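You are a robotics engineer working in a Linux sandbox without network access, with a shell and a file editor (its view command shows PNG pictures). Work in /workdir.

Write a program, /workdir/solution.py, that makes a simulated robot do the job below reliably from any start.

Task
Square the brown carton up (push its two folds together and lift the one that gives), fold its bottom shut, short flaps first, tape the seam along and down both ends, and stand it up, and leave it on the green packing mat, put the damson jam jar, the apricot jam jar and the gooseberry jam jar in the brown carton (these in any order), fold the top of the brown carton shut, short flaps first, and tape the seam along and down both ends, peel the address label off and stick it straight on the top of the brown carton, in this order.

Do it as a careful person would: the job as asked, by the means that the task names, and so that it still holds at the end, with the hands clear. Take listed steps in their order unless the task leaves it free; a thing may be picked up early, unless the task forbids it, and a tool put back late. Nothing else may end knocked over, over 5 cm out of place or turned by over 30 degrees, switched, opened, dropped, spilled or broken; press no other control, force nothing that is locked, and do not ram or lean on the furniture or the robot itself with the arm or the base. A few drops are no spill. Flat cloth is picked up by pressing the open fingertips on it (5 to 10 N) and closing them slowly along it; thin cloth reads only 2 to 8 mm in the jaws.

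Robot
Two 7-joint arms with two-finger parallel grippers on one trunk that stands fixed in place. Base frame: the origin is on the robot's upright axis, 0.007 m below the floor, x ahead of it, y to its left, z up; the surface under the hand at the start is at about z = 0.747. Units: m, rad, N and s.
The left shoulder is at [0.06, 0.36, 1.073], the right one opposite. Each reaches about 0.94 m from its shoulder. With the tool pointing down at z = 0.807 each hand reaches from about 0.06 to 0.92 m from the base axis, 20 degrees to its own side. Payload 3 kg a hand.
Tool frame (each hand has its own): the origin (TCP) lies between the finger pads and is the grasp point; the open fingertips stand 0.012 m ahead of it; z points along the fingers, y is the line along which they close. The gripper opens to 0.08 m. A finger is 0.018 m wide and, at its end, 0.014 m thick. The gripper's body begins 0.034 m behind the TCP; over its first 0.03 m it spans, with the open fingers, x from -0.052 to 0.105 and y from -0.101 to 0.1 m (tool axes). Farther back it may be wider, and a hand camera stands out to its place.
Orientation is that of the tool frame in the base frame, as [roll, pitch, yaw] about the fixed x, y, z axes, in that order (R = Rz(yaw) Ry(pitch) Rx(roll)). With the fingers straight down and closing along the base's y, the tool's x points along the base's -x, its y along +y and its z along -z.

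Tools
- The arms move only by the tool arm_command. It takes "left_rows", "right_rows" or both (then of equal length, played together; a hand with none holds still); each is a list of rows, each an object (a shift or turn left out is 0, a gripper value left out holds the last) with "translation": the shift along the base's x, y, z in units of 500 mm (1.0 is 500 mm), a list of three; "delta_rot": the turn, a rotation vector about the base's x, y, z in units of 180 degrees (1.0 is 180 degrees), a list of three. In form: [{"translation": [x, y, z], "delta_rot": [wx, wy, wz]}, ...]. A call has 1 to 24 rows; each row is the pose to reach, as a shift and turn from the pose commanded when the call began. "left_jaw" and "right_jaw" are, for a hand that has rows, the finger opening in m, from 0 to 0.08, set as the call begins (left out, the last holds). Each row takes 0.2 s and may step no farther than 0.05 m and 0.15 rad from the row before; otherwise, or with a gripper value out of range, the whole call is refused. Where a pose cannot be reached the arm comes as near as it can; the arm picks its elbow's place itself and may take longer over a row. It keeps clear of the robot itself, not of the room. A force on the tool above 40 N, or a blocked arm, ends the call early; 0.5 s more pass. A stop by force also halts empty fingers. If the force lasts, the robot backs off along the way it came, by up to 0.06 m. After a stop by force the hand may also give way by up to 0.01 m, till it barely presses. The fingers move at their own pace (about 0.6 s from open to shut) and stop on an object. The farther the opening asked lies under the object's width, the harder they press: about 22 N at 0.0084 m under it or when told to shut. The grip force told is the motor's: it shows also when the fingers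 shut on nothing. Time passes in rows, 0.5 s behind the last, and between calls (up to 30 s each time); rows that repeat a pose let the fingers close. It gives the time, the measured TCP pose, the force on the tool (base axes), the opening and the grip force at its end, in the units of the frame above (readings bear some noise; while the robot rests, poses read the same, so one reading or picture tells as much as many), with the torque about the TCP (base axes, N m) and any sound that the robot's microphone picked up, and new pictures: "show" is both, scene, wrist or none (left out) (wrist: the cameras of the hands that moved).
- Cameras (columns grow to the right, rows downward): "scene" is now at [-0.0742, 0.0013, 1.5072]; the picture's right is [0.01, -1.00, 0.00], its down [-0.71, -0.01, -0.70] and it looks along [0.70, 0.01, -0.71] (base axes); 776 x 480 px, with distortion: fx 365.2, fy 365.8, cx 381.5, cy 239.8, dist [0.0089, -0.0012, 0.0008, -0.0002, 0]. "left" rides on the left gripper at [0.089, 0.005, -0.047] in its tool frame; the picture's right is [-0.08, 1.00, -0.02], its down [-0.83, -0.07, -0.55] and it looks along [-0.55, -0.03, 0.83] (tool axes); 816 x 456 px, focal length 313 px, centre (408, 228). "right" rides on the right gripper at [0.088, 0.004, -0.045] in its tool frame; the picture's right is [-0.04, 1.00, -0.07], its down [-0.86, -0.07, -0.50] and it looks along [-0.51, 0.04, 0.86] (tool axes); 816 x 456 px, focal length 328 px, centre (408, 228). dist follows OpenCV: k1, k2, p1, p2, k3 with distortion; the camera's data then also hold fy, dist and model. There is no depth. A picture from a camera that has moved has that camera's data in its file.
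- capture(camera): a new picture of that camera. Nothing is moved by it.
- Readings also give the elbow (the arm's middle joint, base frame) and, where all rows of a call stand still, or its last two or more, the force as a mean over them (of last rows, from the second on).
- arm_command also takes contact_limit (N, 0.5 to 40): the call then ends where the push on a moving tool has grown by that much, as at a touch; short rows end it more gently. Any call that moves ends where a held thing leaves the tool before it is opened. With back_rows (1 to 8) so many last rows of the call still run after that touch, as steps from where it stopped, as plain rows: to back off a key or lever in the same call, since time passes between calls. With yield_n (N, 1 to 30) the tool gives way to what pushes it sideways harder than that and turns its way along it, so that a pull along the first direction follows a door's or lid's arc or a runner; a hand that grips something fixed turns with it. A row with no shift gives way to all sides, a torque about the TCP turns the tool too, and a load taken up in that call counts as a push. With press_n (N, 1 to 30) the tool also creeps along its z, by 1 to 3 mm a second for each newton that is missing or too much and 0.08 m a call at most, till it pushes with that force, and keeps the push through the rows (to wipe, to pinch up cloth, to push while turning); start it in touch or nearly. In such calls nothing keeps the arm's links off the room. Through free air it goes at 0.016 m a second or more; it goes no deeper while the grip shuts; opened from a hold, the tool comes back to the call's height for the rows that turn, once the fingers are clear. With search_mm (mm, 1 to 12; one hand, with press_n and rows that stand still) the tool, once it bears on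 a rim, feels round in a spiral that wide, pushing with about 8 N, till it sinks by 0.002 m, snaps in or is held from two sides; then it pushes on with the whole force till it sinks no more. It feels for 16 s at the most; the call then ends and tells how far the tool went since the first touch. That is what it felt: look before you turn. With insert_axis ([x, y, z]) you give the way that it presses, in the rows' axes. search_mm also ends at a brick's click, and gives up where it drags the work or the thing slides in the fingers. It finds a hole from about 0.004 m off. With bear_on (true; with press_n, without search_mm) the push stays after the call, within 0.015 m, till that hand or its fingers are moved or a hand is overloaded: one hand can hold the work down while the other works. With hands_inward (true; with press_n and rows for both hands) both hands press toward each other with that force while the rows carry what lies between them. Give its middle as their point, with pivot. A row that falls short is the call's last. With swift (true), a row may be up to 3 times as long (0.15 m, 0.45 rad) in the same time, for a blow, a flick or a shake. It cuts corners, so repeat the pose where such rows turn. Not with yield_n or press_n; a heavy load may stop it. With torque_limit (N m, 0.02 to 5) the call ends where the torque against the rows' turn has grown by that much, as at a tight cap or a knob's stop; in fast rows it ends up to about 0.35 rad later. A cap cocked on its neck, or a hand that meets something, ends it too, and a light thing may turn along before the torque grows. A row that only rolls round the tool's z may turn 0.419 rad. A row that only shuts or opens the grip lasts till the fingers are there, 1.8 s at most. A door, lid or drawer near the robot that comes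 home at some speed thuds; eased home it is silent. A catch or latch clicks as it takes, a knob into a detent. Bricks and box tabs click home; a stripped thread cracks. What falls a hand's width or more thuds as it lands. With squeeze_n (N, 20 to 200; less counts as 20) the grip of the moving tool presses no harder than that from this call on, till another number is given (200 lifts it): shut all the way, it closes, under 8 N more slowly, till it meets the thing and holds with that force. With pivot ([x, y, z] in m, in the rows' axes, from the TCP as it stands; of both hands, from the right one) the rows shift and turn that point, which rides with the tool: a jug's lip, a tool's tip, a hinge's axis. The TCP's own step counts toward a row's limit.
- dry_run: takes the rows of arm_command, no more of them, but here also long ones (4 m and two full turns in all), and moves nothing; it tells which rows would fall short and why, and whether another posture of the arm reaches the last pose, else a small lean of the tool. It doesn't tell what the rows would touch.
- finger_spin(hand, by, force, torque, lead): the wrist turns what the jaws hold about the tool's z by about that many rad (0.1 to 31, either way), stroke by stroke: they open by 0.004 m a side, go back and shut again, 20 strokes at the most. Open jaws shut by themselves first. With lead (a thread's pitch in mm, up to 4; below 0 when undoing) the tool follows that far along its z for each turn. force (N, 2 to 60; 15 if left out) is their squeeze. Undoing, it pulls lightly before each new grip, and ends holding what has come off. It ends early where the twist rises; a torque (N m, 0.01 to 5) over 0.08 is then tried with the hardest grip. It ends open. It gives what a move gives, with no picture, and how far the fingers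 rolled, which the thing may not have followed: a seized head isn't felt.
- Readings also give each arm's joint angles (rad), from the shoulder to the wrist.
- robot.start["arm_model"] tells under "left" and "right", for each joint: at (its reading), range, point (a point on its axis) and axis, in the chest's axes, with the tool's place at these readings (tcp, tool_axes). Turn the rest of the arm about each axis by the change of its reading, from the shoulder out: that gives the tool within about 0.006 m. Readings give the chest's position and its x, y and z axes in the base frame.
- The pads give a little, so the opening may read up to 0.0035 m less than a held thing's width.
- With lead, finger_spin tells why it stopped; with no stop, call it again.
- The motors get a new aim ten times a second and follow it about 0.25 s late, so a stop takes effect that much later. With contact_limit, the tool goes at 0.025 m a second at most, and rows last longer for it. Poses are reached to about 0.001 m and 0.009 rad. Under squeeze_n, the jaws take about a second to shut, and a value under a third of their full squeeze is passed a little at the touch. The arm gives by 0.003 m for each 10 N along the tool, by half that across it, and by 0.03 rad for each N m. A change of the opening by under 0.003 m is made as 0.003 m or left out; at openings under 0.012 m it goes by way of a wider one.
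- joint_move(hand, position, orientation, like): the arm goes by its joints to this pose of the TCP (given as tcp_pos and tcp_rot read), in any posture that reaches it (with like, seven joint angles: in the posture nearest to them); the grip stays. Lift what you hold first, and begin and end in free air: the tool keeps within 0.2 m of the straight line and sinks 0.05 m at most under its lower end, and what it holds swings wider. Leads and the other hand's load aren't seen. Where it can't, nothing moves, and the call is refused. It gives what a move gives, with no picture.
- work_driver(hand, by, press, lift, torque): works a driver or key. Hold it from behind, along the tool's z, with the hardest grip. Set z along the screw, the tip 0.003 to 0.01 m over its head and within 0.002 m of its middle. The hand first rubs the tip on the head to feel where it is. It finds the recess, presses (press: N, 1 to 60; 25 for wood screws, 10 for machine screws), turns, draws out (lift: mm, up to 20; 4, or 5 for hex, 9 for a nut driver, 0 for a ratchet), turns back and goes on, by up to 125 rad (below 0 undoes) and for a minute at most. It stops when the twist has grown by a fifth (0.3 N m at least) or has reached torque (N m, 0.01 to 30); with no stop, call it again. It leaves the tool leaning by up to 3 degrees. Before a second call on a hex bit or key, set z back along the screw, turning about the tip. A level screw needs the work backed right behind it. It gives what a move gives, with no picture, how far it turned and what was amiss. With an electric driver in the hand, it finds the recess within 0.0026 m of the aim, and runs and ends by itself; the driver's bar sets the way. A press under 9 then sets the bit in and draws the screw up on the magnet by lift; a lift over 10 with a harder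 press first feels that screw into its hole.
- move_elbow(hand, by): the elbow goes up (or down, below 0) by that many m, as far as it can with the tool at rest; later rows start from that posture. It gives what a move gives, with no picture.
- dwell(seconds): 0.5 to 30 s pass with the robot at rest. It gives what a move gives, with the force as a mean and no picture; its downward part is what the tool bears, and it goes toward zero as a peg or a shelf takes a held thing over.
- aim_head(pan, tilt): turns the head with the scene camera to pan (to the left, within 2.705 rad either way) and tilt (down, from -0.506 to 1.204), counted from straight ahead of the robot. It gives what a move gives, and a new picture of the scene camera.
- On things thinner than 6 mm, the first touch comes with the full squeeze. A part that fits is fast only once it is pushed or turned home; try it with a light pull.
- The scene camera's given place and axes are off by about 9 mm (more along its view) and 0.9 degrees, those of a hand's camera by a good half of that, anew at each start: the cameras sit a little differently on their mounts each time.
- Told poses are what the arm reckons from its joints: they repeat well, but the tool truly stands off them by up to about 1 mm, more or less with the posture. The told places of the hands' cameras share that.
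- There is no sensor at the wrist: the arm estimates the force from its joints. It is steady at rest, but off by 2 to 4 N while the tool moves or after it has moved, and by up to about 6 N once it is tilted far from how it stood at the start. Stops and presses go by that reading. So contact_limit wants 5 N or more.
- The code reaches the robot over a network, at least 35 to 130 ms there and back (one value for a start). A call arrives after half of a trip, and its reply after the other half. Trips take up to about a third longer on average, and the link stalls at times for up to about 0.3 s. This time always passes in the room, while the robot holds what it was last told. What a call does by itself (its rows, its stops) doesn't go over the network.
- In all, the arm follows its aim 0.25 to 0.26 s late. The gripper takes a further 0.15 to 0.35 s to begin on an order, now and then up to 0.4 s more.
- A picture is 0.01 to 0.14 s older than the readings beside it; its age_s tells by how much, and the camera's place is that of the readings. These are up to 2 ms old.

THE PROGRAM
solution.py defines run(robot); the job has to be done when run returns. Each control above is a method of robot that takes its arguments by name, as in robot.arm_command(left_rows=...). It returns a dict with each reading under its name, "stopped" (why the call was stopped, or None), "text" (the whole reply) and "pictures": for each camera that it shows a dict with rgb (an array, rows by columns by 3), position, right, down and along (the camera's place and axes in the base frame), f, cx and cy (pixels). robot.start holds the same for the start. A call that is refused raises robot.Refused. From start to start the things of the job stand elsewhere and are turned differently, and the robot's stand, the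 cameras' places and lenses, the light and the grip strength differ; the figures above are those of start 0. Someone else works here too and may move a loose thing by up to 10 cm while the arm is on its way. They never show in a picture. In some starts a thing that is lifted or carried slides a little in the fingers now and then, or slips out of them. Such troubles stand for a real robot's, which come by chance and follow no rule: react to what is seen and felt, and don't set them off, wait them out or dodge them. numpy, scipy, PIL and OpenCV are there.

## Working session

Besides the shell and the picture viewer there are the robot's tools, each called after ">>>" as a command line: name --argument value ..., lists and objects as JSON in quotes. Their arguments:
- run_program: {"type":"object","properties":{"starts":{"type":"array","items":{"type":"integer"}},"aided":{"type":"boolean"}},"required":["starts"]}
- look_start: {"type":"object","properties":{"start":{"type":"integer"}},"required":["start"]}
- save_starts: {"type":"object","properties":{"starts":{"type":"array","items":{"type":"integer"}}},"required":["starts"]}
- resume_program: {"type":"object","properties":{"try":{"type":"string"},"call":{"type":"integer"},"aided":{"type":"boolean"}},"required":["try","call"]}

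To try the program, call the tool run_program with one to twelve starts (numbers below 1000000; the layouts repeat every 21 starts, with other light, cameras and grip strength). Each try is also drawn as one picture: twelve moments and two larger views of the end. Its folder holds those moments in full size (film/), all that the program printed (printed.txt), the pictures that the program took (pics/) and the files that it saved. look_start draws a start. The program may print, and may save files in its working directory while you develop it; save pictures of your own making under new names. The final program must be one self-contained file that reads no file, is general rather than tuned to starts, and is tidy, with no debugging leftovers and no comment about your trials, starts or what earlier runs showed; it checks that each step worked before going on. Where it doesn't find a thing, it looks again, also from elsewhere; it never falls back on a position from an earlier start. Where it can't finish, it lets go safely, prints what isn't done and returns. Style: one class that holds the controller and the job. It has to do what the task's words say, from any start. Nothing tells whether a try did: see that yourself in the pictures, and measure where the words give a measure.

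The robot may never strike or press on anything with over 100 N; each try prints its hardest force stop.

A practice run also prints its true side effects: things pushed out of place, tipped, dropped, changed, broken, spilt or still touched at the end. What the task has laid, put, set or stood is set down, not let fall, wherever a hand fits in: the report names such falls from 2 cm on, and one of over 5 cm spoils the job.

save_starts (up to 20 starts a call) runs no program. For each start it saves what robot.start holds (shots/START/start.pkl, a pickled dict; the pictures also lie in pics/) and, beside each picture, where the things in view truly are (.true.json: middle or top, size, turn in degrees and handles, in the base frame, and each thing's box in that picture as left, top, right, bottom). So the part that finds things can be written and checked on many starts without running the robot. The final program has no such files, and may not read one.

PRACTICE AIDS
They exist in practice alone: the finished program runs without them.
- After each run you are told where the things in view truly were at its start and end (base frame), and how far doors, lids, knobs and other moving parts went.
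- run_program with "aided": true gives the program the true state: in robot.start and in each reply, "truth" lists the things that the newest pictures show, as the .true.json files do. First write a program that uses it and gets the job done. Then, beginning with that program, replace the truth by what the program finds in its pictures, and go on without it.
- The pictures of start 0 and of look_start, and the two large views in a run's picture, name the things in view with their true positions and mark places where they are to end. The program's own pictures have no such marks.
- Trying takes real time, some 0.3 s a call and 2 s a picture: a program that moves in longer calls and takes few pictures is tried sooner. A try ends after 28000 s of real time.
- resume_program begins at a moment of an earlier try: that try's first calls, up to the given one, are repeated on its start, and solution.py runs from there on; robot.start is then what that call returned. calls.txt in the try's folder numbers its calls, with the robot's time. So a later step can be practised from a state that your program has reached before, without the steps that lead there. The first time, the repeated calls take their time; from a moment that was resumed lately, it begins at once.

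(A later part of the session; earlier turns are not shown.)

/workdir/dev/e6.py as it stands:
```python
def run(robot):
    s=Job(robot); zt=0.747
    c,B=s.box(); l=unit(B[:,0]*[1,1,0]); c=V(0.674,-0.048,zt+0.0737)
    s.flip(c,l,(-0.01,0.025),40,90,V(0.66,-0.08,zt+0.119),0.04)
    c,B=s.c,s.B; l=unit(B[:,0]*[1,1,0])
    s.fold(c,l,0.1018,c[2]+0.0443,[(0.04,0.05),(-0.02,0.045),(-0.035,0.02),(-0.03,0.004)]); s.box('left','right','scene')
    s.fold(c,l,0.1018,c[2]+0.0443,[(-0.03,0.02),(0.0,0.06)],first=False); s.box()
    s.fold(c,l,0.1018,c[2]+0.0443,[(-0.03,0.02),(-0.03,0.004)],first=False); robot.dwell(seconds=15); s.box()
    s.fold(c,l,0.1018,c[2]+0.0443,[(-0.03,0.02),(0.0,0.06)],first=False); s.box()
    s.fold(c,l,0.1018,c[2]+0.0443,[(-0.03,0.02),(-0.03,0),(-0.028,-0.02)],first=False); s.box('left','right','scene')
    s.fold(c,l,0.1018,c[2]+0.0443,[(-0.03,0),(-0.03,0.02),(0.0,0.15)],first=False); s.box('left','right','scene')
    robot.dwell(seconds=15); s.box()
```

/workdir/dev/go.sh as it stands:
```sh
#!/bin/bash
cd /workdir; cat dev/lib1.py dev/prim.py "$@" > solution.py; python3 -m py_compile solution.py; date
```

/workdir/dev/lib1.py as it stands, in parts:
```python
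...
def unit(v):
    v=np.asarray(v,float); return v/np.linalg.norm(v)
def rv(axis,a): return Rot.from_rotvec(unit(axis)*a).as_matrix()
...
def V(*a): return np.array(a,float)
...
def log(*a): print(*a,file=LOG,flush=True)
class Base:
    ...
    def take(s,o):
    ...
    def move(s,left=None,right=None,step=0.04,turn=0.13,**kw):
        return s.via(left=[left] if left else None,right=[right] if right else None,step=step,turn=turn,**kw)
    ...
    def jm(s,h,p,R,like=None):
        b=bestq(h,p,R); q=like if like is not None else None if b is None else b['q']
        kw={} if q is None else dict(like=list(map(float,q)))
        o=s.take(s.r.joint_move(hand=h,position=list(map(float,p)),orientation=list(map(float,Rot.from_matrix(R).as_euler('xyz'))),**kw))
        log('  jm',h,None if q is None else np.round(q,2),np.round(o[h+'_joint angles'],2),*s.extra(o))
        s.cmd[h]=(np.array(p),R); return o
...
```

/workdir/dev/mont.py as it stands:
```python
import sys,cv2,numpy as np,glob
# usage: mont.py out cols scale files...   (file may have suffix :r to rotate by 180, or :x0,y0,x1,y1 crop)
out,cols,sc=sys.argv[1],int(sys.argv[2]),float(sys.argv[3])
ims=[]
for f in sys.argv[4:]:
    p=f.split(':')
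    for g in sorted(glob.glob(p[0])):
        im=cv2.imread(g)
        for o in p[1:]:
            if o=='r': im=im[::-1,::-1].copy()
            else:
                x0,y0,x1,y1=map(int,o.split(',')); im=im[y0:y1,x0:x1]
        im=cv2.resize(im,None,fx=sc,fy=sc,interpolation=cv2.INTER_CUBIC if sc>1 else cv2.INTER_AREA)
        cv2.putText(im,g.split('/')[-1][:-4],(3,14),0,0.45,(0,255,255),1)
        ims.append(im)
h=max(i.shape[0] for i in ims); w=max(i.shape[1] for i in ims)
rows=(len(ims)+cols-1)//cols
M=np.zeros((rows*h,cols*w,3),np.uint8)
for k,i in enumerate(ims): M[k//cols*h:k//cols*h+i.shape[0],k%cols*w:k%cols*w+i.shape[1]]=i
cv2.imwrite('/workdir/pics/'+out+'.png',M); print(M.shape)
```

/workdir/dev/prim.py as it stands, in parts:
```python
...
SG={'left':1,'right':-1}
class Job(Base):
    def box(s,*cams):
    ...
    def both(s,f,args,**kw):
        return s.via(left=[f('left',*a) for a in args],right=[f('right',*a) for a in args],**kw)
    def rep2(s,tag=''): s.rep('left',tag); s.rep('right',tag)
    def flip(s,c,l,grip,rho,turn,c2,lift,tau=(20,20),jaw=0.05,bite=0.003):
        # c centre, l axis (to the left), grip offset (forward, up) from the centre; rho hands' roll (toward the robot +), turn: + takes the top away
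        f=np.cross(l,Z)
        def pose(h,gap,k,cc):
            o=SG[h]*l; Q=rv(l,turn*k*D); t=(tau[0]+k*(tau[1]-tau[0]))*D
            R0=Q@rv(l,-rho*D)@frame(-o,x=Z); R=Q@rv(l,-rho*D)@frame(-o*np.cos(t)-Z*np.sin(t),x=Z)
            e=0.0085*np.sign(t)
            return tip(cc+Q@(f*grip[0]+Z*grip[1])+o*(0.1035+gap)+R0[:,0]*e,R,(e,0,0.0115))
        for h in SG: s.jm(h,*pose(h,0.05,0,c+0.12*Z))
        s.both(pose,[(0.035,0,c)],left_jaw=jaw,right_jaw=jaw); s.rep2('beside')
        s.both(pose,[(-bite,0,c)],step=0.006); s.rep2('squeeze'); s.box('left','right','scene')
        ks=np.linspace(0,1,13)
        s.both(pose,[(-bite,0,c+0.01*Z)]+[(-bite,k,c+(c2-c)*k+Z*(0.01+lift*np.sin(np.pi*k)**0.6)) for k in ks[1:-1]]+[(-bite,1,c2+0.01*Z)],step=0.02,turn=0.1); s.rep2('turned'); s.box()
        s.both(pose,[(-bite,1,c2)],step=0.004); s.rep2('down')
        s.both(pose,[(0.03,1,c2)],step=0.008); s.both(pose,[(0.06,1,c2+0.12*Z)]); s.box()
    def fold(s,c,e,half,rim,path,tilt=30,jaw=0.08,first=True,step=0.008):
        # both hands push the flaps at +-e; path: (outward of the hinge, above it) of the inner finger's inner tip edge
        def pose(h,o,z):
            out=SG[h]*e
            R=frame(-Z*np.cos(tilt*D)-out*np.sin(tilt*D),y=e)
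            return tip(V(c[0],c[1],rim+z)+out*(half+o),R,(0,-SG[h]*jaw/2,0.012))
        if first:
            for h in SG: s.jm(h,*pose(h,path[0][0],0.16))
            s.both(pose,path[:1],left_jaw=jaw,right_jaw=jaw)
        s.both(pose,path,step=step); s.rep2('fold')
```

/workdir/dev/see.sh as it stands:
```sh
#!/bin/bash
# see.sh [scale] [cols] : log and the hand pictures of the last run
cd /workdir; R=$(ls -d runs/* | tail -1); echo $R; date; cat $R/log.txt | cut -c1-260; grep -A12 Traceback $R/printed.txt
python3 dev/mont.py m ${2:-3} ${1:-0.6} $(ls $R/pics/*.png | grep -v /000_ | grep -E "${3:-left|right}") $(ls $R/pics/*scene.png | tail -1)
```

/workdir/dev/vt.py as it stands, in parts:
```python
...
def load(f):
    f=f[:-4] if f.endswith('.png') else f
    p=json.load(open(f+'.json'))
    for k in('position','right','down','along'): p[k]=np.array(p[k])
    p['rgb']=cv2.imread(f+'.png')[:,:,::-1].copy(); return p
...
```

View /workdir/pics/m.png

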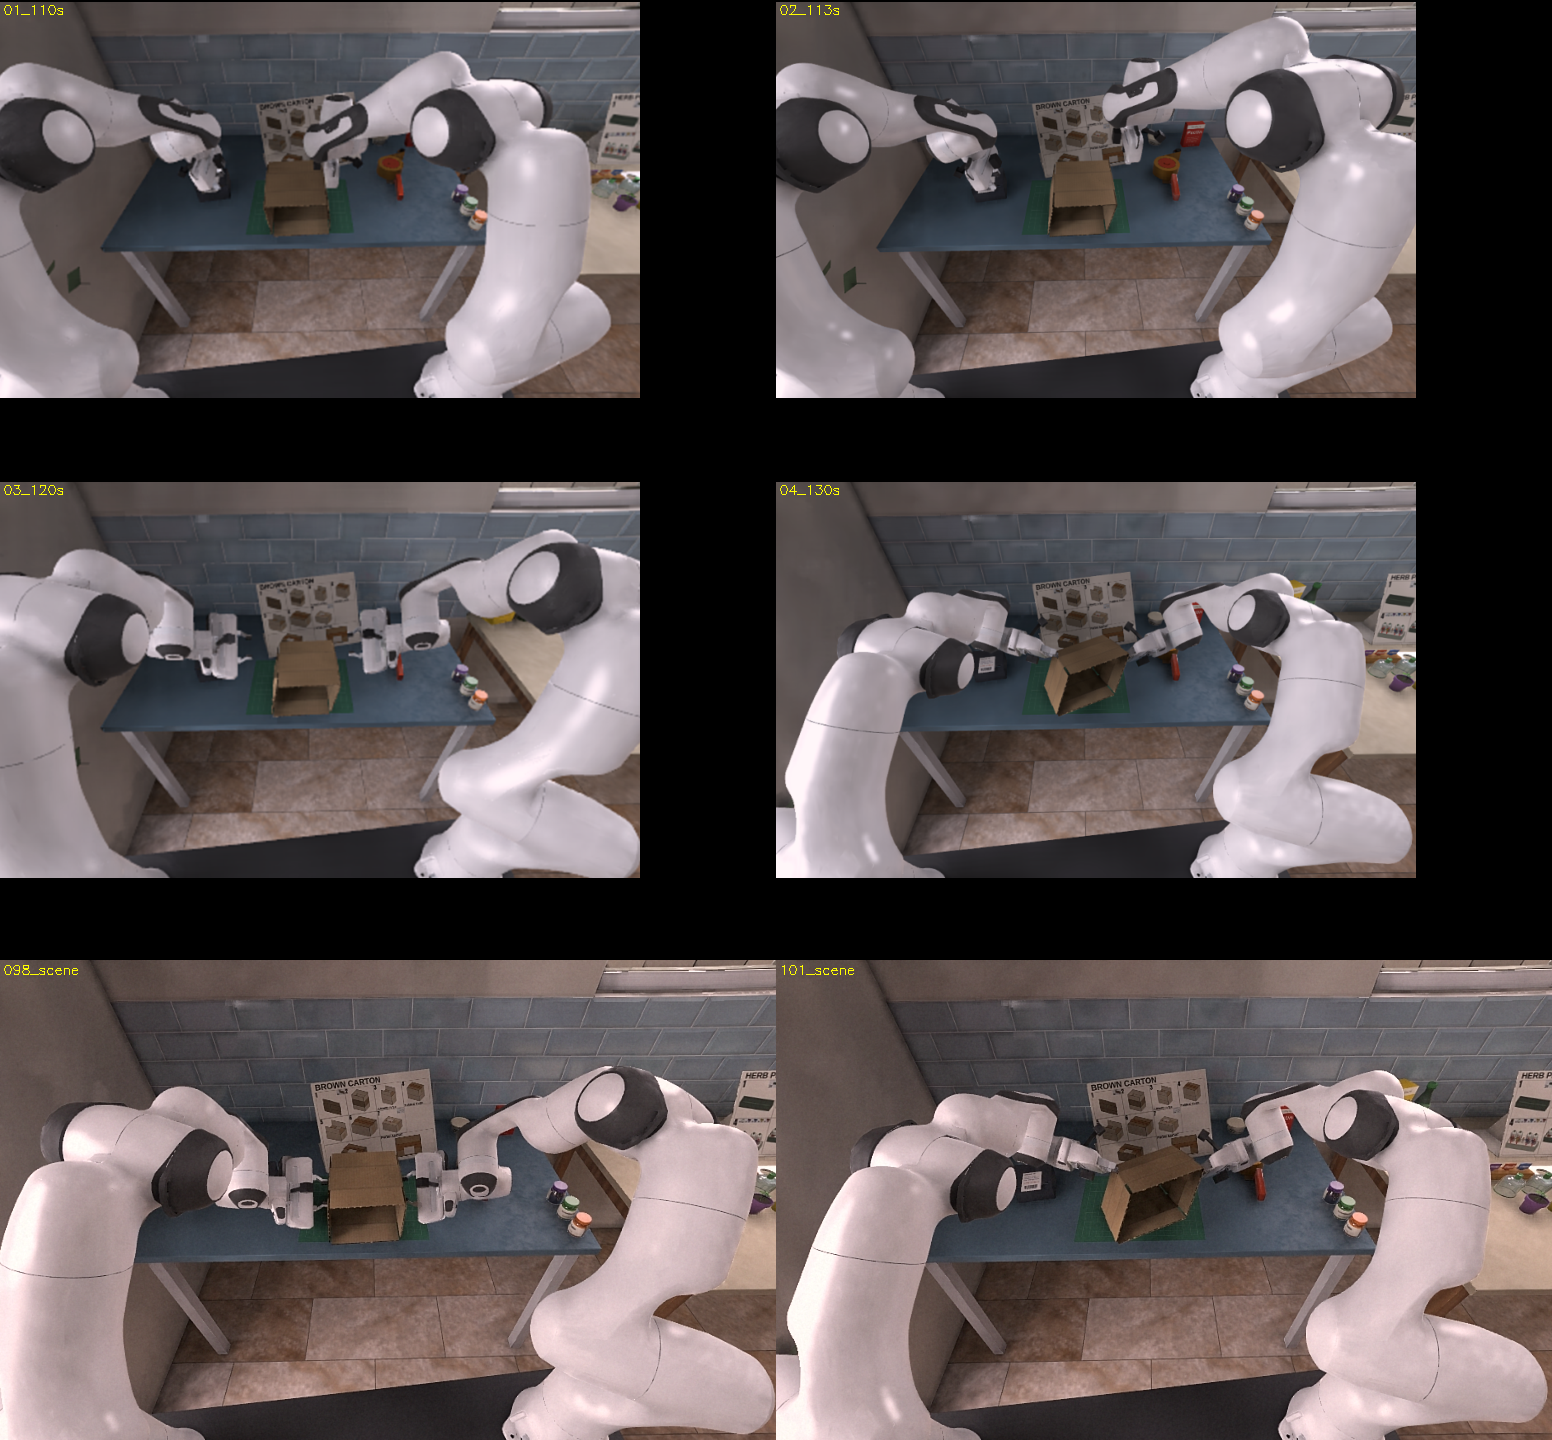

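```bash
cd /workdir && python3 - <<'EOF'
p=open('dev/prim.py').read()
i=p.index("        for h in SG: s.jm(h,*pose(h,0.05,0,c+0.12*Z))"); j=p.index('    def fold(')
p=p[:i]+'''        for h in SG: s.jm(h,*pose(h,0.05,0,c+0.12*Z))
        s.both(pose,[(0.035,0,c)],left_jaw=jaw,right_jaw=jaw); s.rep2('beside')
        s.both(pose,[(-bite,0,c)],step=0.006); s.rep2('squeeze')
        ks=np.linspace(0,1,13)
        way=[(-bite,0,c+0.01*Z)]+[(-bite,k,c+(c2-c)*k+Z*(0.01+lift*np.sin(np.pi*k)**0.6)) for k in ks[1:-1]]+[(-bite,1,c2+0.01*Z)]
        for w in (way[:1],way[1:3],way[3:6],way[6:9],way[9:]):
            o=s.both(pose,w,step=0.01,turn=0.05); s.rep2('turn'); s.box()
            if o['stopped']: raise SystemExit
        s.both(pose,[(-bite,1,c2)],step=0.004); s.rep2('down')
        s.both(pose,[(0.03,1,c2)],step=0.008); s.both(pose,[(0.06,1,c2+0.12*Z)]); s.box()
'''+p[j:]
open('dev/prim.py','w').write(p)
e=open('dev/e6.py').read()
e=e.replace("s.flip(c,l,(-0.01,0.025),40,90,V(0.66,-0.08,zt+0.119),0.04)","s.flip(c,l,(0,0.015),40,90,V(0.66,-0.08,zt+0.119),0.04,bite=0.005,jaw=0.07)\n    if s.B[2,2]>-0.9: return")
open('dev/e6.py','w').write(e)
EOF
dev/go.sh dev/e6.py
```

```text
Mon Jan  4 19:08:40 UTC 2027
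```

>>> resume_program --try "014_start21" --call 68 --aided true

```text
start 21: the program ran to its end; ended at 139 s after 19 calls; force stops 0; side effects: none; picture: runs/016_start21/film.png
truly, at the start (base frame, m): brown carton middle [0.743, -0.018, 0.749], turned -99.0 degrees; green packing mat top [0.713, -0.044, 0.747], turned -95.0 degrees; damson jam jar middle [0.518, -0.104, 0.779], turned 65.0 degrees; brown carton inside top [0.701, -0.011, 0.82], turned -99.0 degrees; apricot jam jar middle [0.553, -0.331, 0.779], turned 151.0 degrees; gooseberry jam jar middle [0.771, -0.297, 0.779], turned -94.0 degrees; address label middle [0.778, 0.288, 0.822], turned -85.0 degrees; brown carton left bottom flap middle [0.669, 0.025, 0.755], turned to 0.0 degrees (shut 90.0, open 0.0); brown carton right bottom flap middle [0.636, -0.173, 0.751], turned to -0.0 degrees (shut 90.0, open 0.0); label feeder middle [0.818, 0.292, 0.784], turned -85.0 degrees; brown carton back bottom flap middle [0.637, -0.142, 0.757], turned to 0.0 degrees (shut 90.0, open 0.0); brown carton front bottom flap middle [0.66, -0.004, 0.749], turned to 0.0 degrees (shut 90.0, open 0.0); brown carton right wall middle [0.715, -0.186, 0.751], turned to 2.0 degrees (shut 90.0, open 0.0); brown carton left wall middle [0.748, 0.012, 0.755], turned to 2.0 degrees (shut 90.0, open 0.0); brown carton back wall middle [0.72, -0.156, 0.757], turned to 178.0 degrees (shut 90.0, open 0.0); red tape gun middle [0.828, -0.441, 0.776], turned -13.0 degrees
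truly, at the end (base frame, m): brown carton middle [0.627, 0.06, 0.749], turned -81.0 degrees; green packing mat top [0.713, -0.044, 0.747], turned -95.0 degrees; damson jam jar middle [0.671, -0.659, 0.779], turned 65.0 degrees; brown carton inside top [0.585, 0.053, 0.82], turned -81.0 degrees; apricot jam jar middle [0.53, -0.66, 0.779], turned 151.0 degrees; gooseberry jam jar middle [0.6, -0.66, 0.779], turned -94.0 degrees; address label middle [0.778, 0.288, 0.822], turned -85.0 degrees; brown carton back top flap middle [0.723, -0.012, 0.863], turned to 0.4 degrees (shut 90.0, open 0.0); brown carton back wall middle [0.64, -0.025, 0.863], turned to 128.0 degrees (shut 90.0, open 0.0); brown carton left top flap middle [0.697, 0.13, 0.807], turned to 0.8 degrees (shut 90.0, open 0.0); brown carton left wall middle [0.618, 0.118, 0.807], turned to 52.0 degrees (shut 90.0, open 0.0); brown carton back bottom flap middle [0.557, -0.038, 0.863], turned to 0.1 degrees (shut 90.0, open 0.0); brown carton left bottom flap middle [0.539, 0.105, 0.807], turned to 0.0 degrees (shut 90.0, open 0.0); brown carton front top flap middle [0.71, 0.073, 0.749], turned to 1.1 degrees (shut 90.0, open 0.0); brown carton right top flap middle [0.728, -0.07, 0.805], turned to -0.0 degrees (shut 90.0, open 0.0); brown carton right wall middle [0.649, -0.083, 0.805], turned to 52.0 degrees (shut 90.0, open 0.0)
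truly, parts that move: brown carton left bottom flap turns from 90 (shut) to 0 (open) degrees: 0 at the start, 0 to 0 on the way, 0 at the end; brown carton right bottom flap turns from 90 (shut) to 0 (open) degrees: -0 at the start, -0 to -0 on the way, -0 at the end; brown carton back bottom flap turns from 90 (shut) to 0 (open) degrees: 0 at the start, 0 to 0.1 on the way, 0.1 at the end; brown carton front bottom flap turns from 90 (shut) to 0 (open) degrees: 0 at the start, 0 to 0.6 on the way, 0.6 at the end; brown carton right wall turns from 90 (shut) to 0 (open) degrees: 2 at the start, 2 to 88.8 on the way, 52 at the end; brown carton left wall turns from 90 (shut) to 0 (open) degrees: 2 at the start, 2 to 88.8 on the way, 52 at the end; brown carton back wall turns from 90 (shut) to 0 (open) degrees: 178 at the start, 91.2 to 178 on the way, 128 at the end; brown carton back top flap turns from 90 (shut) to 0 (open) degrees: 0 at the start, 0 to 0.4 on the way, 0.4 at the end
```

```bash
cd /workdir && dev/see.sh 0.55 3 >/tmp/o; cat /tmp/o; R=$(ls -d runs/* | tail -1); python3 dev/mont.py m2 4 1.0 $(ls $R/pics/*scene.png | sed -n 3,14p | sed 's/$/:210,110,560,320/')
```

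```text
runs/016_start21
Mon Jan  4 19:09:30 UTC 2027
1  A bb=0 bt=0 bw=102 fb=0.1 ft=0.2 lb=0 lt=0 lw=78 rb=-0 rt=-0 rw=78 None None
   box [ 0.6737 -0.056   0.8188] l [0.05 1.   0.08] a [ 1.   -0.05  0.  ] res 0.040
  jm left [ 0.52  0.53 -0.44  1.95  1.77  1.33  0.03] [ 0.49  0.52 -0.4   1.95  1.76  1.31  0.03]
  jm right [-0.68  0.51  0.72  2.09  1.39  0.95 -0.02] [-0.66  0.5   0.7   2.09  1.4   0.96 -0.02]
4 beside l [0.678 0.104 0.839] e [-0.4  0.2  0.2] F [2.2, 1.8, -2.6] w 0.07 0.0 q [ 0.5  0.8 -0.3  1.9  1.9  1.3 -0.1]
4 beside r [ 0.664 -0.2    0.839] e [-0.1  0.1 -0.2] F [1.5, 1.0, 1.7] w 0.0698 0.0 q [-0.6  0.8  0.6  2.   1.4  0.9 -0.2]
5 squeeze l [0.678 0.071 0.84 ] e [1.1 6.8 0.9] F [0.9, 13.0, -1.2] w 0.07 0.1 q [ 0.5  0.8 -0.3  1.8  1.9  1.3 -0.1]
5 squeeze r [ 0.667 -0.166  0.841] e [ 1.  -5.5  1.5] F [2.2, -9.1, 4.4] w 0.07 0.8 q [-0.5  0.8  0.7  2.   1.5  0.8 -0.2]
6 turn l [0.678 0.071 0.848] e [ 1.4  6.4 -0.8] F [3.3, 13.2, -2.5] w 0.07 0.1 q [ 0.5  0.8 -0.3  1.8  1.9  1.3 -0.1]
6 turn r [ 0.667 -0.166  0.848] e [ 0.9 -5.9 -0.8] F [-0.3, -9.2, -1.1] w 0.07 0.7 q [-0.5  0.8  0.7  2.   1.5  0.8 -0.2]
7  A bb=0 bt=0 bw=91.2 fb=0.1 lb=0 lt=0 lw=88.8 rb=-0 rt=-0 rw=88.8 None None
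   box [ 0.675  -0.047   0.8287] l [0.03 1.   0.01] a [ 1.   -0.03 -0.  ] res 0.004
8 turn l [0.679 0.059 0.883] e [0.2 0.  0.2] F [2.6, 2.7, -1.9] w 0.07 0.1 q [ 0.5  0.7 -0.3  1.8  1.8  1.3  0.2]
8 turn r [ 0.669 -0.166  0.883] e [ 0.3  0.  -0.5] F [1.2, 0.6, 0.3] w 0.0698 0.1 q [-0.5  0.7  0.6  2.   1.3  0.9  0.2]
9  A bb=0.1 bt=0 bw=114.8 fb=0.5 ft=1.2 lb=0 lt=0 lw=65.2 rb=-0 rt=-0 rw=65.2 [0.614, -0.015, 0.839] -86.0
   box [ 0.658  -0.0425  0.8387] l [-0.06  1.   -0.04] a [1.   0.06 0.  ] res 0.082
10 turn l [0.682 0.05  0.905] e [-0.1 -0.  -0.1] F [3.0, 2.7, -2.9] w 0.07 0.1 q [ 0.5  0.7 -0.3  1.7  1.6  1.3  0.7]
10 turn r [ 0.672 -0.174  0.905] e [-0.3  0.2 -0.3] F [1.5, 1.3, -1.3] w 0.0698 0.0 q [-0.4  0.7  0.6  1.9  1.2  1.   0.7]
11  A bb=0.1 bt=0 bw=110.4 ft=1.3 lb=0 lt=0 lw=69.6 rb=-0 rt=-0 rw=69.6 [0.599, -0.009, 0.828] -91.0
   box [ 0.6409 -0.0367  0.8243] l [0.01 1.   0.06] a [ 1.   -0.01 -0.01] res 0.062
12 turn l [0.684 0.042 0.91 ] e [-0.4  0.1  0.6] F [2.3, 1.3, -2.7] w 0.07 0.2 q [ 0.5  0.8 -0.3  1.6  1.5  1.4  1.2]
12 turn r [ 0.673 -0.182  0.91 ] e [-0.5  0.1  0.2] F [0.3, 3.7, 2.2] w 0.0698 0.1 q [-0.4  0.7  0.5  1.8  1.1  1.2  1.2]
13  A bb=0.1 bt=0.1 bw=111.4 fb=0.6 ft=1.1 lb=0 lt=0 lw=68.7 rb=-0 rt=-0 rw=68.7 [0.598, -0.01, 0.82] -93.0
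   box [ 0.6385 -0.038   0.816 ] l [0.05 0.99 0.14] a [ 1.   -0.05  0.  ] res 0.070
14 turn l [0.683 0.031 0.88 ] e [-0.5 -0.1  0.9] F [1.9, 1.8, -1.4] w 0.07 0.0 q [ 0.4  1.  -0.3  1.4  1.5  1.6  1.7]
14 turn r [ 0.673 -0.193  0.879] e [-0.4  0.4  0.2] F [0.0, 0.8, 4.9] w 0.0698 0.1 q [-0.4  0.9  0.4  1.6  1.   1.4  1.7]
15  A bb=0.1 bt=0.4 bw=143.1 ft=1.2 lb=0 lt=0.7 lw=36.9 rb=-0 rt=-0 rw=36.9 [0.582, 0.025, 0.82] -86.0
   box [ 0.6293 -0.0331  0.7889] l [-0.11  0.95  0.3 ] a [0.99 0.1  0.05] res 0.160
16 down l [0.683 0.031 0.869] e [-0.4  0.2  0.4] F [2.3, 1.2, -2.6] w 0.07 0.1 q [ 0.4  1.  -0.3  1.4  1.5  1.6  1.7]
16 down r [ 0.673 -0.193  0.869] e [-0.4  0.3 -0.1] F [0.9, 1.2, 3.3] w 0.0698 0.0 q [-0.4  0.9  0.4  1.6  1.   1.4  1.6]
19  A bb=0.1 bt=0.4 bw=128 ft=1.1 lb=0 lt=0.8 lw=52 rb=-0 rt=-0 rw=52 [0.585, 0.053, 0.82] -81.0
   box [0.6344 0.0137 0.804 ] l [-0.18  0.96  0.22] a [0.98 0.18 0.02] res 0.116
(264, 1281, 3)
(420, 1400, 3)
```

View /workdir/pics/m2.png

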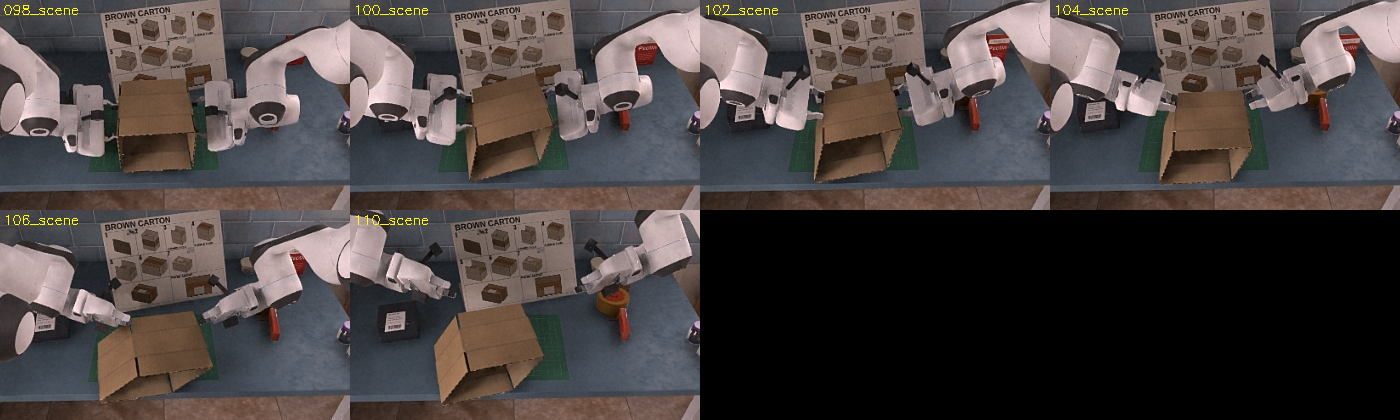

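```bash
cd /workdir && cat > dev/e7.py <<'EOF'
def run(robot):
    s=Job(robot); zt=0.747
    def st(tag):
        s.rep2(tag); s.box(); log('    L',s.T['brown carton left wall']['centre'],'R',s.T['brown carton right wall']['centre'],'M',s.last['left_moment'],s.last['right_moment'])
    st('start')
    s.take(robot.dwell(seconds=1)); st('1s')
    s.take(robot.dwell(seconds=3)); st('4s')
    for dz in(0.005,0.005,0.01,0.02):
        s.move(**{h:(s.cmd[h][0]+dz*Z,s.cmd[h][1]) for h in SG},step=0.005); st('up')
EOF
dev/go.sh dev/e7.py
```

```text
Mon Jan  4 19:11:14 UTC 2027
```

>>> resume_program --try "016_start21" --call 74 --aided true

```text
start 21: the program ran to its end; ended at 135 s after 13 calls; force stops 0; side effects: jam carton right is still touched; jam carton left is still touched; picture: runs/017_start21/film.png
truly, at the start (base frame, m): brown carton middle [0.743, -0.018, 0.749], turned -99.0 degrees; green packing mat top [0.713, -0.044, 0.747], turned -95.0 degrees; damson jam jar middle [0.518, -0.104, 0.779], turned 65.0 degrees; brown carton inside top [0.701, -0.011, 0.82], turned -99.0 degrees; apricot jam jar middle [0.553, -0.331, 0.779], turned 151.0 degrees; gooseberry jam jar middle [0.771, -0.297, 0.779], turned -94.0 degrees; address label middle [0.778, 0.288, 0.822], turned -85.0 degrees; brown carton left bottom flap middle [0.669, 0.025, 0.755], turned to 0.0 degrees (shut 90.0, open 0.0); brown carton right bottom flap middle [0.636, -0.173, 0.751], turned to -0.0 degrees (shut 90.0, open 0.0); label feeder middle [0.818, 0.292, 0.784], turned -85.0 degrees; brown carton back bottom flap middle [0.637, -0.142, 0.757], turned to 0.0 degrees (shut 90.0, open 0.0); brown carton front bottom flap middle [0.66,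 -0.004, 0.749], turned to 0.0 degrees (shut 90.0, open 0.0); brown carton right wall middle [0.715, -0.186, 0.751], turned to 2.0 degrees (shut 90.0, open 0.0); brown carton left wall middle [0.748, 0.012, 0.755], turned to 2.0 degrees (shut 90.0, open 0.0); brown carton back wall middle [0.72, -0.156, 0.757], turned to 178.0 degrees (shut 90.0, open 0.0); red tape gun middle [0.828, -0.441, 0.776], turned -13.0 degrees
truly, at the end (base frame, m): brown carton middle [0.675, -0.045, 0.797], turned -92.0 degrees; damson jam jar middle [0.671, -0.659, 0.779], turned 65.0 degrees; brown carton inside top [0.633, -0.044, 0.869], turned -92.0 degrees; apricot jam jar middle [0.53, -0.66, 0.779], turned 151.0 degrees; gooseberry jam jar middle [0.6, -0.66, 0.779], turned -94.0 degrees; address label middle [0.778, 0.288, 0.822], turned -85.0 degrees; brown carton left wall middle [0.678, 0.055, 0.869], turned to 88.5 degrees (shut 90.0, open 0.0); brown carton right wall middle [0.672, -0.149, 0.869], turned to 88.5 degrees (shut 90.0, open 0.0); brown carton right bottom flap middle [0.592, -0.146, 0.869], turned to -0.0 degrees (shut 90.0, open 0.0); brown carton left bottom flap middle [0.598, 0.057, 0.869], turned to 0.0 degrees (shut 90.0, open 0.0); brown carton left top flap middle [0.758, 0.053, 0.869], turned to 0.0 degrees (shut 90.0, open 0.0); brown carton right top flap middle [0.752, -0.151, 0.869], turned to -0.0 degrees (shut 90.0, open 0.0); brown carton back wall middle [0.675, -0.049, 0.941], turned to 91.5 degrees (shut 90.0, open 0.0); brown carton back bottom flap middle [0.591, -0.046, 0.941], turned to 0.0 degrees (shut 90.0, open 0.0); brown carton back top flap middle [0.759, -0.051, 0.941], turned to 0.0 degrees (shut 90.0, open 0.0); brown carton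 front bottom flap middle [0.591, -0.043, 0.797], turned to 0.1 degrees (shut 90.0, open 0.0)
truly, parts that move: brown carton left bottom flap turns from 90 (shut) to 0 (open) degrees: 0 at the start, 0 to 0 on the way, 0 at the end; brown carton right bottom flap turns from 90 (shut) to 0 (open) degrees: -0 at the start, -0 to -0 on the way, -0 at the end; brown carton back bottom flap turns from 90 (shut) to 0 (open) degrees: 0 at the start, 0 to 0 on the way, 0 at the end; brown carton front bottom flap turns from 90 (shut) to 0 (open) degrees: 0 at the start, 0 to 0.1 on the way, 0.1 at the end; brown carton right wall turns from 90 (shut) to 0 (open) degrees: 2 at the start, 2 to 89 on the way, 88.5 at the end; brown carton left wall turns from 90 (shut) to 0 (open) degrees: 2 at the start, 2 to 89 on the way, 88.5 at the end; brown carton back wall turns from 90 (shut) to 0 (open) degrees: 178 at the start, 91 to 178 on the way, 91.5 at the end; brown carton back top flap turns from 90 (shut) to 0 (open) degrees: 0 at the start, 0 to 0 on the way, 0 at the end
```

```bash
cd /workdir && dev/see.sh 0.55 3 | cut -c1-130
```

```text
runs/017_start21
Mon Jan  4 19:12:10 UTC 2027
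0 start l [0.678 0.071 0.848] e [0. 0. 0.] F [3.3, 13.2, -2.5] w 0.07 0.0 q [ 0.5  0.8 -0.3  1.8  1.9  1.3 -0.1]
0 start r [ 0.667 -0.166  0.848] e [0. 0. 0.] F [-0.3, -9.2, -1.1] w 0.07 0.8 q [-0.5  0.8  0.7  2.   1.5  0.8 -0.2]
1  A bb=0 bt=0 bw=91.2 fb=0.1 ft=0.2 lb=0 lt=0 lw=88.8 rb=-0 rt=-0 rw=88.8 None None
   box [ 0.675  -0.0469  0.8287] l [0.03 1.   0.01] a [ 1.   -0.03 -0.  ] res 0.004
    L [0.678, 0.055, 0.829] R [0.672, -0.149, 0.829] M [-0.1, 0.08, -0.5] [0.09, -0.05, -0.06]
2 1s l [0.678 0.071 0.848] e [-0.3  0.1  0. ] F [3.2, 13.2, -2.4] w 0.07 0.0 q [ 0.5  0.8 -0.3  1.8  1.9  1.3 -0.1]
2 1s r [ 0.667 -0.166  0.848] e [-0.1  0.1  0.2] F [0.1, -9.0, -1.2] w 0.07 1.4 q [-0.5  0.8  0.7  2.   1.5  0.8 -0.2]
3  A bb=0 bt=0 bw=91.3 fb=0.1 ft=0.2 lb=0 lt=0 lw=88.8 rb=-0 rt=-0 rw=88.8 None None
   box [ 0.675  -0.0469  0.8287] l [0.03 1.   0.01] a [ 1.   -0.03 -0.  ] res 0.004
    L [0.678, 0.055, 0.829] R [0.672, -0.149, 0.829] M [-0.08, 0.12, -0.51] [0.12, -0.16, -0.06]
4 4s l [0.678 0.071 0.848] e [-0.3  0.1  0. ] F [3.2, 13.2, -2.4] w 0.07 0.0 q [ 0.5  0.8 -0.3  1.8  1.9  1.3 -0.1]
4 4s r [ 0.667 -0.166  0.848] e [-0.1  0.1  0.2] F [0.1, -8.9, -1.3] w 0.07 0.6 q [-0.5  0.8  0.7  2.   1.5  0.8 -0.2]
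5  A bb=0 bt=0 bw=91.3 fb=0.1 ft=0.2 lb=0 lt=0 lw=88.8 rb=-0 rt=-0 rw=88.8 None None
   box [ 0.675  -0.0469  0.8287] l [0.03 1.   0.01] a [ 1.   -0.03 -0.  ] res 0.004
    L [0.678, 0.055, 0.829] R [0.672, -0.149, 0.829] M [-0.09, 0.14, -0.51] [0.12, -0.16, -0.07]
6 up l [0.678 0.07  0.854] e [ 0.  -0.2  0.1] F [2.4, 14.1, -4.0] w 0.07 0.2 q [ 0.5  0.7 -0.3  1.8  1.9  1.3 -0.1]
6 up r [ 0.667 -0.166  0.853] e [0.  0.3 0.1] F [0.3, -9.4, -0.8] w 0.07 1.0 q [-0.5  0.8  0.7  2.   1.5  0.8 -0.2]
7  A bb=0 bt=0 bw=91.1 fb=0.1 lb=0 lt=0 lw=88.9 rb=-0 rt=-0 rw=88.9 None None
   box [ 0.675  -0.047   0.8335] l [0.03 1.   0.01] a [ 1.   -0.03 -0.  ] res 0.003
    L [0.678, 0.055, 0.834] R [0.672, -0.149, 0.833] M [-0.17, 0.08, -0.42] [0.11, -0.15, -0.04]
8 up l [0.678 0.07  0.858] e [ 0.1 -0.3 -0.1] F [2.9, 12.6, -3.5] w 0.07 0.0 q [ 0.5  0.7 -0.3  1.9  1.9  1.3 -0.1]
8 up r [ 0.667 -0.166  0.859] e [0.3 0.2 0.7] F [0.3, -8.9, -1.0] w 0.07 1.1 q [-0.5  0.8  0.7  2.   1.5  0.8 -0.2]
9  A bb=0 bt=0 bw=91.4 fb=0.1 lb=0 lt=0 lw=88.6 rb=-0 rt=-0 rw=88.6 None None
   box [ 0.6751 -0.0471  0.839 ] l [0.03 1.   0.01] a [ 1.   -0.03  0.  ] res 0.005
    L [0.678, 0.055, 0.839] R [0.672, -0.149, 0.839] M [-0.18, 0.17, -0.48] [0.06, -0.05, -0.04]
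10 up l [0.678 0.071 0.869] e [-0.2  0.   0.9] F [2.1, 12.3, -2.9] w 0.07 0.0 q [ 0.5  0.7 -0.3  1.9  1.9  1.3 -0.1]
10 up r [ 0.666 -0.166  0.869] e [-0.2 -0.1  0.4] F [-0.6, -9.4, -1.9] w 0.07 1.1 q [-0.5  0.7  0.7  2.   1.5  0.8 -0.2]
11  A bb=0 bt=0 bw=91 fb=0.1 lb=0 lt=0 lw=89 rb=-0 rt=-0 rw=89 None None
   box [ 0.675  -0.0472  0.849 ] l [0.03 1.   0.01] a [ 1.   -0.03 -0.  ] res 0.002
    L [0.678, 0.055, 0.85] R [0.672, -0.149, 0.849] M [-0.23, 0.15, -0.48] [0.17, -0.18, -0.07]
12 up l [0.678 0.071 0.889] e [-0.3 -0.1  0.5] F [2.9, 13.6, -3.6] w 0.07 0.0 q [ 0.5  0.7 -0.3  1.9  1.9  1.3 -0.1]
12 up r [ 0.667 -0.166  0.889] e [0.1 0.2 0.7] F [1.8, -9.4, -0.4] w 0.07 0.7 q [-0.5  0.7  0.7  2.   1.5  0.8 -0.2]
13  A bb=0 bt=0 bw=91.5 fb=0.1 lb=0 lt=0 lw=88.5 rb=-0 rt=-0 rw=88.5 [0.633, -0.044, 0.869] -92.0
   box [ 0.675 -0.047  0.869] l [0.03 1.   0.01] a [ 1.   -0.03 -0.  ] res 0.005
    L [0.678, 0.055, 0.869] R [0.672, -0.149, 0.869] M [-0.32, 0.09, -0.46] [0.05, 0.08, 0.13]
(264, 1281, 3)
```

```bash
cd /workdir && cat > dev/e7.py <<'EOF'
def run(robot):
    s=Job(robot); zt=0.747
    def st(tag):
        s.rep2(tag); s.box(); log('    L',s.T['brown carton left wall']['centre'],'R',s.T['brown carton right wall']['centre'],'M',s.last['left_moment'],s.last['right_moment'])
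    l=unit(s.cmd['left'][0]-s.cmd['right'][0]); c=(s.cmd['left'][0]+s.cmd['right'][0])/2
    for da,dz in((3,0),(6,0),(10,0.005),(15,0.02),(20,0.01),(20,0),(16,-0.015)):
        Q=rv(l,da*D)
        s.move(**{h:(c+Q@(s.cmd[h][0]-c)+dz*Z,Q@s.cmd[h][1]) for h in SG},step=0.005,turn=0.03); c=c+dz*Z; st('turn')
        if s.last['left_wrist_force'][1]<6: break
EOF
dev/go.sh dev/e7.py
```

```text
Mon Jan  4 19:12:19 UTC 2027
```

>>> resume_program --try "017_start21" --call 87 --aided true

```text
start 21: the program ran to its end; ended at 139 s after 6 calls; force stops 0; side effects: jam carton right is still touched; jam carton left is still touched; jam carton right bottom is still touched; picture: runs/018_start21/film.png
truly, at the start (base frame, m): brown carton middle [0.743, -0.018, 0.749], turned -99.0 degrees; green packing mat top [0.713, -0.044, 0.747], turned -95.0 degrees; damson jam jar middle [0.518, -0.104, 0.779], turned 65.0 degrees; brown carton inside top [0.701, -0.011, 0.82], turned -99.0 degrees; apricot jam jar middle [0.553, -0.331, 0.779], turned 151.0 degrees; gooseberry jam jar middle [0.771, -0.297, 0.779], turned -94.0 degrees; address label middle [0.778, 0.288, 0.822], turned -85.0 degrees; brown carton left bottom flap middle [0.669, 0.025, 0.755], turned to 0.0 degrees (shut 90.0, open 0.0); brown carton right bottom flap middle [0.636, -0.173, 0.751], turned to -0.0 degrees (shut 90.0, open 0.0); label feeder middle [0.818, 0.292, 0.784], turned -85.0 degrees; brown carton back bottom flap middle [0.637, -0.142, 0.757], turned to 0.0 degrees (shut 90.0, open 0.0); brown carton front bottom flap middle [0.66, -0.004, 0.749], turned to 0.0 degrees (shut 90.0, open 0.0); brown carton right wall middle [0.715, -0.186, 0.751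], turned to 2.0 degrees (shut 90.0, open 0.0); brown carton left wall middle [0.748, 0.012, 0.755], turned to 2.0 degrees (shut 90.0, open 0.0); brown carton back wall middle [0.72, -0.156, 0.757], turned to 178.0 degrees (shut 90.0, open 0.0); red tape gun middle [0.828, -0.441, 0.776], turned -13.0 degrees
truly, at the end (base frame, m): brown carton middle [0.665, -0.026, 0.77], turned -89.0 degrees; damson jam jar middle [0.671, -0.659, 0.779], turned 65.0 degrees; brown carton inside top [0.623, -0.012, 0.84], turned -89.0 degrees; apricot jam jar middle [0.53, -0.66, 0.779], turned 151.0 degrees; gooseberry jam jar middle [0.6, -0.66, 0.779], turned -94.0 degrees; address label middle [0.778, 0.288, 0.822], turned -85.0 degrees; brown carton right wall middle [0.668, -0.137, 0.863], turned to 67.6 degrees (shut 90.0, open 0.0); brown carton left wall middle [0.663, 0.062, 0.82], turned to 67.6 degrees (shut 90.0, open 0.0); brown carton right bottom flap middle [0.588, -0.139, 0.862], turned to 0.0 degrees (shut 90.0, open 0.0); brown carton right top flap middle [0.748, -0.136, 0.862], turned to -0.0 degrees (shut 90.0, open 0.0); brown carton left top flap middle [0.743, 0.063, 0.82], turned to 0.0 degrees (shut 90.0, open 0.0); brown carton back wall middle [0.666, -0.049, 0.912], turned to 112.4 degrees (shut 90.0, open 0.0); brown carton left bottom flap middle [0.584, 0.06, 0.82], turned to 0.0 degrees (shut 90.0, open 0.0); brown carton back top flap middle [0.75, -0.047, 0.912], turned to 0.1 degrees (shut 90.0, open 0.0); brown carton back bottom flap middle [0.582, -0.051, 0.912], turned to 0.0 degrees (shut 90.0, open 0.0); brown carton front top flap middle [0.749, -0.024, 0.771], turned to 1.2 degrees (shut 90.0, open 0.0)
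truly, parts that move: brown carton left bottom flap turns from 90 (shut) to 0 (open) degrees: 0 at the start, 0 to 0 on the way, 0 at the end; brown carton right bottom flap turns from 90 (shut) to 0 (open) degrees: -0 at the start, -0 to -0 on the way, 0 at the end; brown carton back bottom flap turns from 90 (shut) to 0 (open) degrees: 0 at the start, 0 to 0 on the way, 0 at the end; brown carton front bottom flap turns from 90 (shut) to 0 (open) degrees: 0 at the start, 0 to 0.2 on the way, 0.2 at the end; brown carton right wall turns from 90 (shut) to 0 (open) degrees: 2 at the start, 2 to 89.3 on the way, 67.6 at the end; brown carton left wall turns from 90 (shut) to 0 (open) degrees: 2 at the start, 2 to 89.3 on the way, 67.6 at the end; brown carton back wall turns from 90 (shut) to 0 (open) degrees: 178 at the start, 90.7 to 178 on the way, 112.4 at the end; brown carton left top flap turns from 90 (shut) to 0 (open) degrees: 0 at the start, 0 to 0 on the way, 0 at the end
```

```bash
cd /workdir && dev/see.sh 0.55 3 | cut -c1-130
```

```text
runs/018_start21
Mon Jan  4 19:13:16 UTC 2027
1 turn l [0.678 0.071 0.888] e [ 0.5  0.  -0.4] F [2.6, 13.8, -3.4] w 0.07 0.0 q [ 0.5  0.7 -0.3  1.9  1.8  1.3 -0. ]
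1 turn r [ 0.666 -0.166  0.889] e [-0.4  0.1  0.2] F [2.2, -8.5, -1.0] w 0.07 0.3 q [-0.5  0.7  0.7  2.   1.4  0.8 -0.1]
2  A bb=0 bt=0 bw=91 fb=0.1 ft=0.2 lb=0 lt=0 lw=89.1 rb=-0 rt=-0 rw=89 [0.632, -0.044, 0.871] -92.0
   box [ 0.6738 -0.0469  0.8689] l [0.03 1.   0.01] a [ 1.   -0.03 -0.05] res 0.004
    L [0.677, 0.055, 0.869] R [0.671, -0.149, 0.869] M [-0.16, 0.03, -0.52] [-0.04, 0.06, 0.28]
3 turn l [0.678 0.07  0.889] e [ 0.4 -0.4  0.3] F [2.4, 12.3, -2.9] w 0.07 0.1 q [ 0.5  0.7 -0.3  1.9  1.8  1.3  0.1]
3 turn r [ 0.667 -0.166  0.888] e [ 0.1 -0.3 -0.3] F [0.0, -8.1, 0.7] w 0.07 0.7 q [-0.5  0.7  0.7  2.   1.4  0.8  0.1]
4  A bb=0 bt=0 bw=90.7 fb=0.1 ft=0.2 lb=0 lt=0 lw=89.3 rb=-0 rt=-0 rw=89.3 [0.63, -0.045, 0.875] -92.0
   box [ 0.672  -0.0471  0.8688] l [0.03 1.   0.01] a [ 0.99 -0.03 -0.16] res 0.003
    L [0.675, 0.055, 0.87] R [0.669, -0.149, 0.868] M [-0.11, 0.18, -0.43] [-0.17, -0.09, 0.15]
5 turn l [0.676 0.064 0.895] e [-1.6 -6.5  1. ] F [3.7, 2.8, -2.4] w 0.07 0.1 q [ 0.5  0.7 -0.3  1.8  1.7  1.3  0.3]
5 turn r [ 0.665 -0.16   0.894] e [-1.5  5.5  0.2] F [0.3, 0.0, 0.8] w 0.0698 0.2 q [-0.5  0.7  0.6  2.   1.3  0.9  0.3]
6  A bb=0 bt=0.1 bw=112.4 ft=1.2 lb=0 lt=0 lw=67.6 rb=0 rt=-0 rw=67.6 [0.623, -0.012, 0.84] -89.0
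   box [ 0.666  -0.0401  0.8409] l [-0.04  1.   -0.09] a [1.   0.04 0.01] res 0.068
    L [0.663, 0.062, 0.82] R [0.668, -0.137, 0.862] M [-0.16, 0.37, -0.45] [-0.17, 0.03, 0.01]
(264, 1281, 3)
```

```bash
cd /workdir && cat > dev/lay.py <<'EOF'
import json,glob,numpy as np,cv2
def things(i):
    T={}
    for k in (i,i+21):
        for f in glob.glob(f'shots/{k}/pics/*.true.json'):
            for t in json.load(open(f))['things']: T.setdefault(t['name'],t)
    return T
if __name__=='__main__':
    tiles=[]
    for i in range(21):
        T=things(i); S=260; im=np.full((190,400,3),255,np.uint8)
        P=lambda x,y:(int((0.62-y)*S),int((1.12-x)*S))
        for x in(0.5,0.7,0.9): cv2.line(im,P(x,1),P(x,-1),(220,220,220))
        for y in(-0.6,-0.3,0,0.3): cv2.line(im,P(0,y),P(2,y),(220,220,220) if y else (160,160,160))
        def poly(c,yaw,pts,col,th=1):
            a=np.radians(yaw); R=np.array([[np.cos(a),-np.sin(a)],[np.sin(a),np.cos(a)]])
            cv2.polylines(im,[np.array([P(*(np.array(c[:2])+R@p)) for p in np.array(pts)])],True,col,th)
        rc=lambda x0,x1,y0,y1:[(x0,y0),(x1,y0),(x1,y1),(x0,y1)]
        for n,t in T.items():
            if 'mat' in n: poly(t['top'],t['yaw'],rc(-.19,.19,-.15,.15),(0,160,0))
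            if n=='brown carton': poly(t['centre'],t['yaw'],rc(-.1,.24,-.118,.118),(30,90,150),2)
            if 'feeder' in n: poly(t['centre'],t['yaw'],rc(-.06,.06,-.06,.06),(0,0,0),2)
            if 'address' in n: poly(t['centre'],t['yaw'],rc(-.029,.029,-.043,.043),(200,0,0))
            if 'jar' in n: cv2.circle(im,P(*t['centre'][:2]),6,(160,0,160),-1)
            if 'gun' in n:
                poly(t['centre'],t['yaw'],[(-.15,-.027),(0,-.027),(.164,-.062),(.164,-.02),(.09,.06),(0,.06),(-.015,-.005),(-.15,-.005)],(0,0,230),2)
        cv2.putText(im,str(i),(3,15),0,0.5,(0,0,0)); cv2.rectangle(im,(0,0),(399,189),(0,0,0)); tiles.append(im)
    tiles+=[tiles[0]*0]*3
    cv2.imwrite('pics/lay.png',np.vstack([np.hstack(tiles[r*4:r*4+4]) for r in range(6)]))
EOF
python3 dev/lay.py
```

```text
(no output)
```

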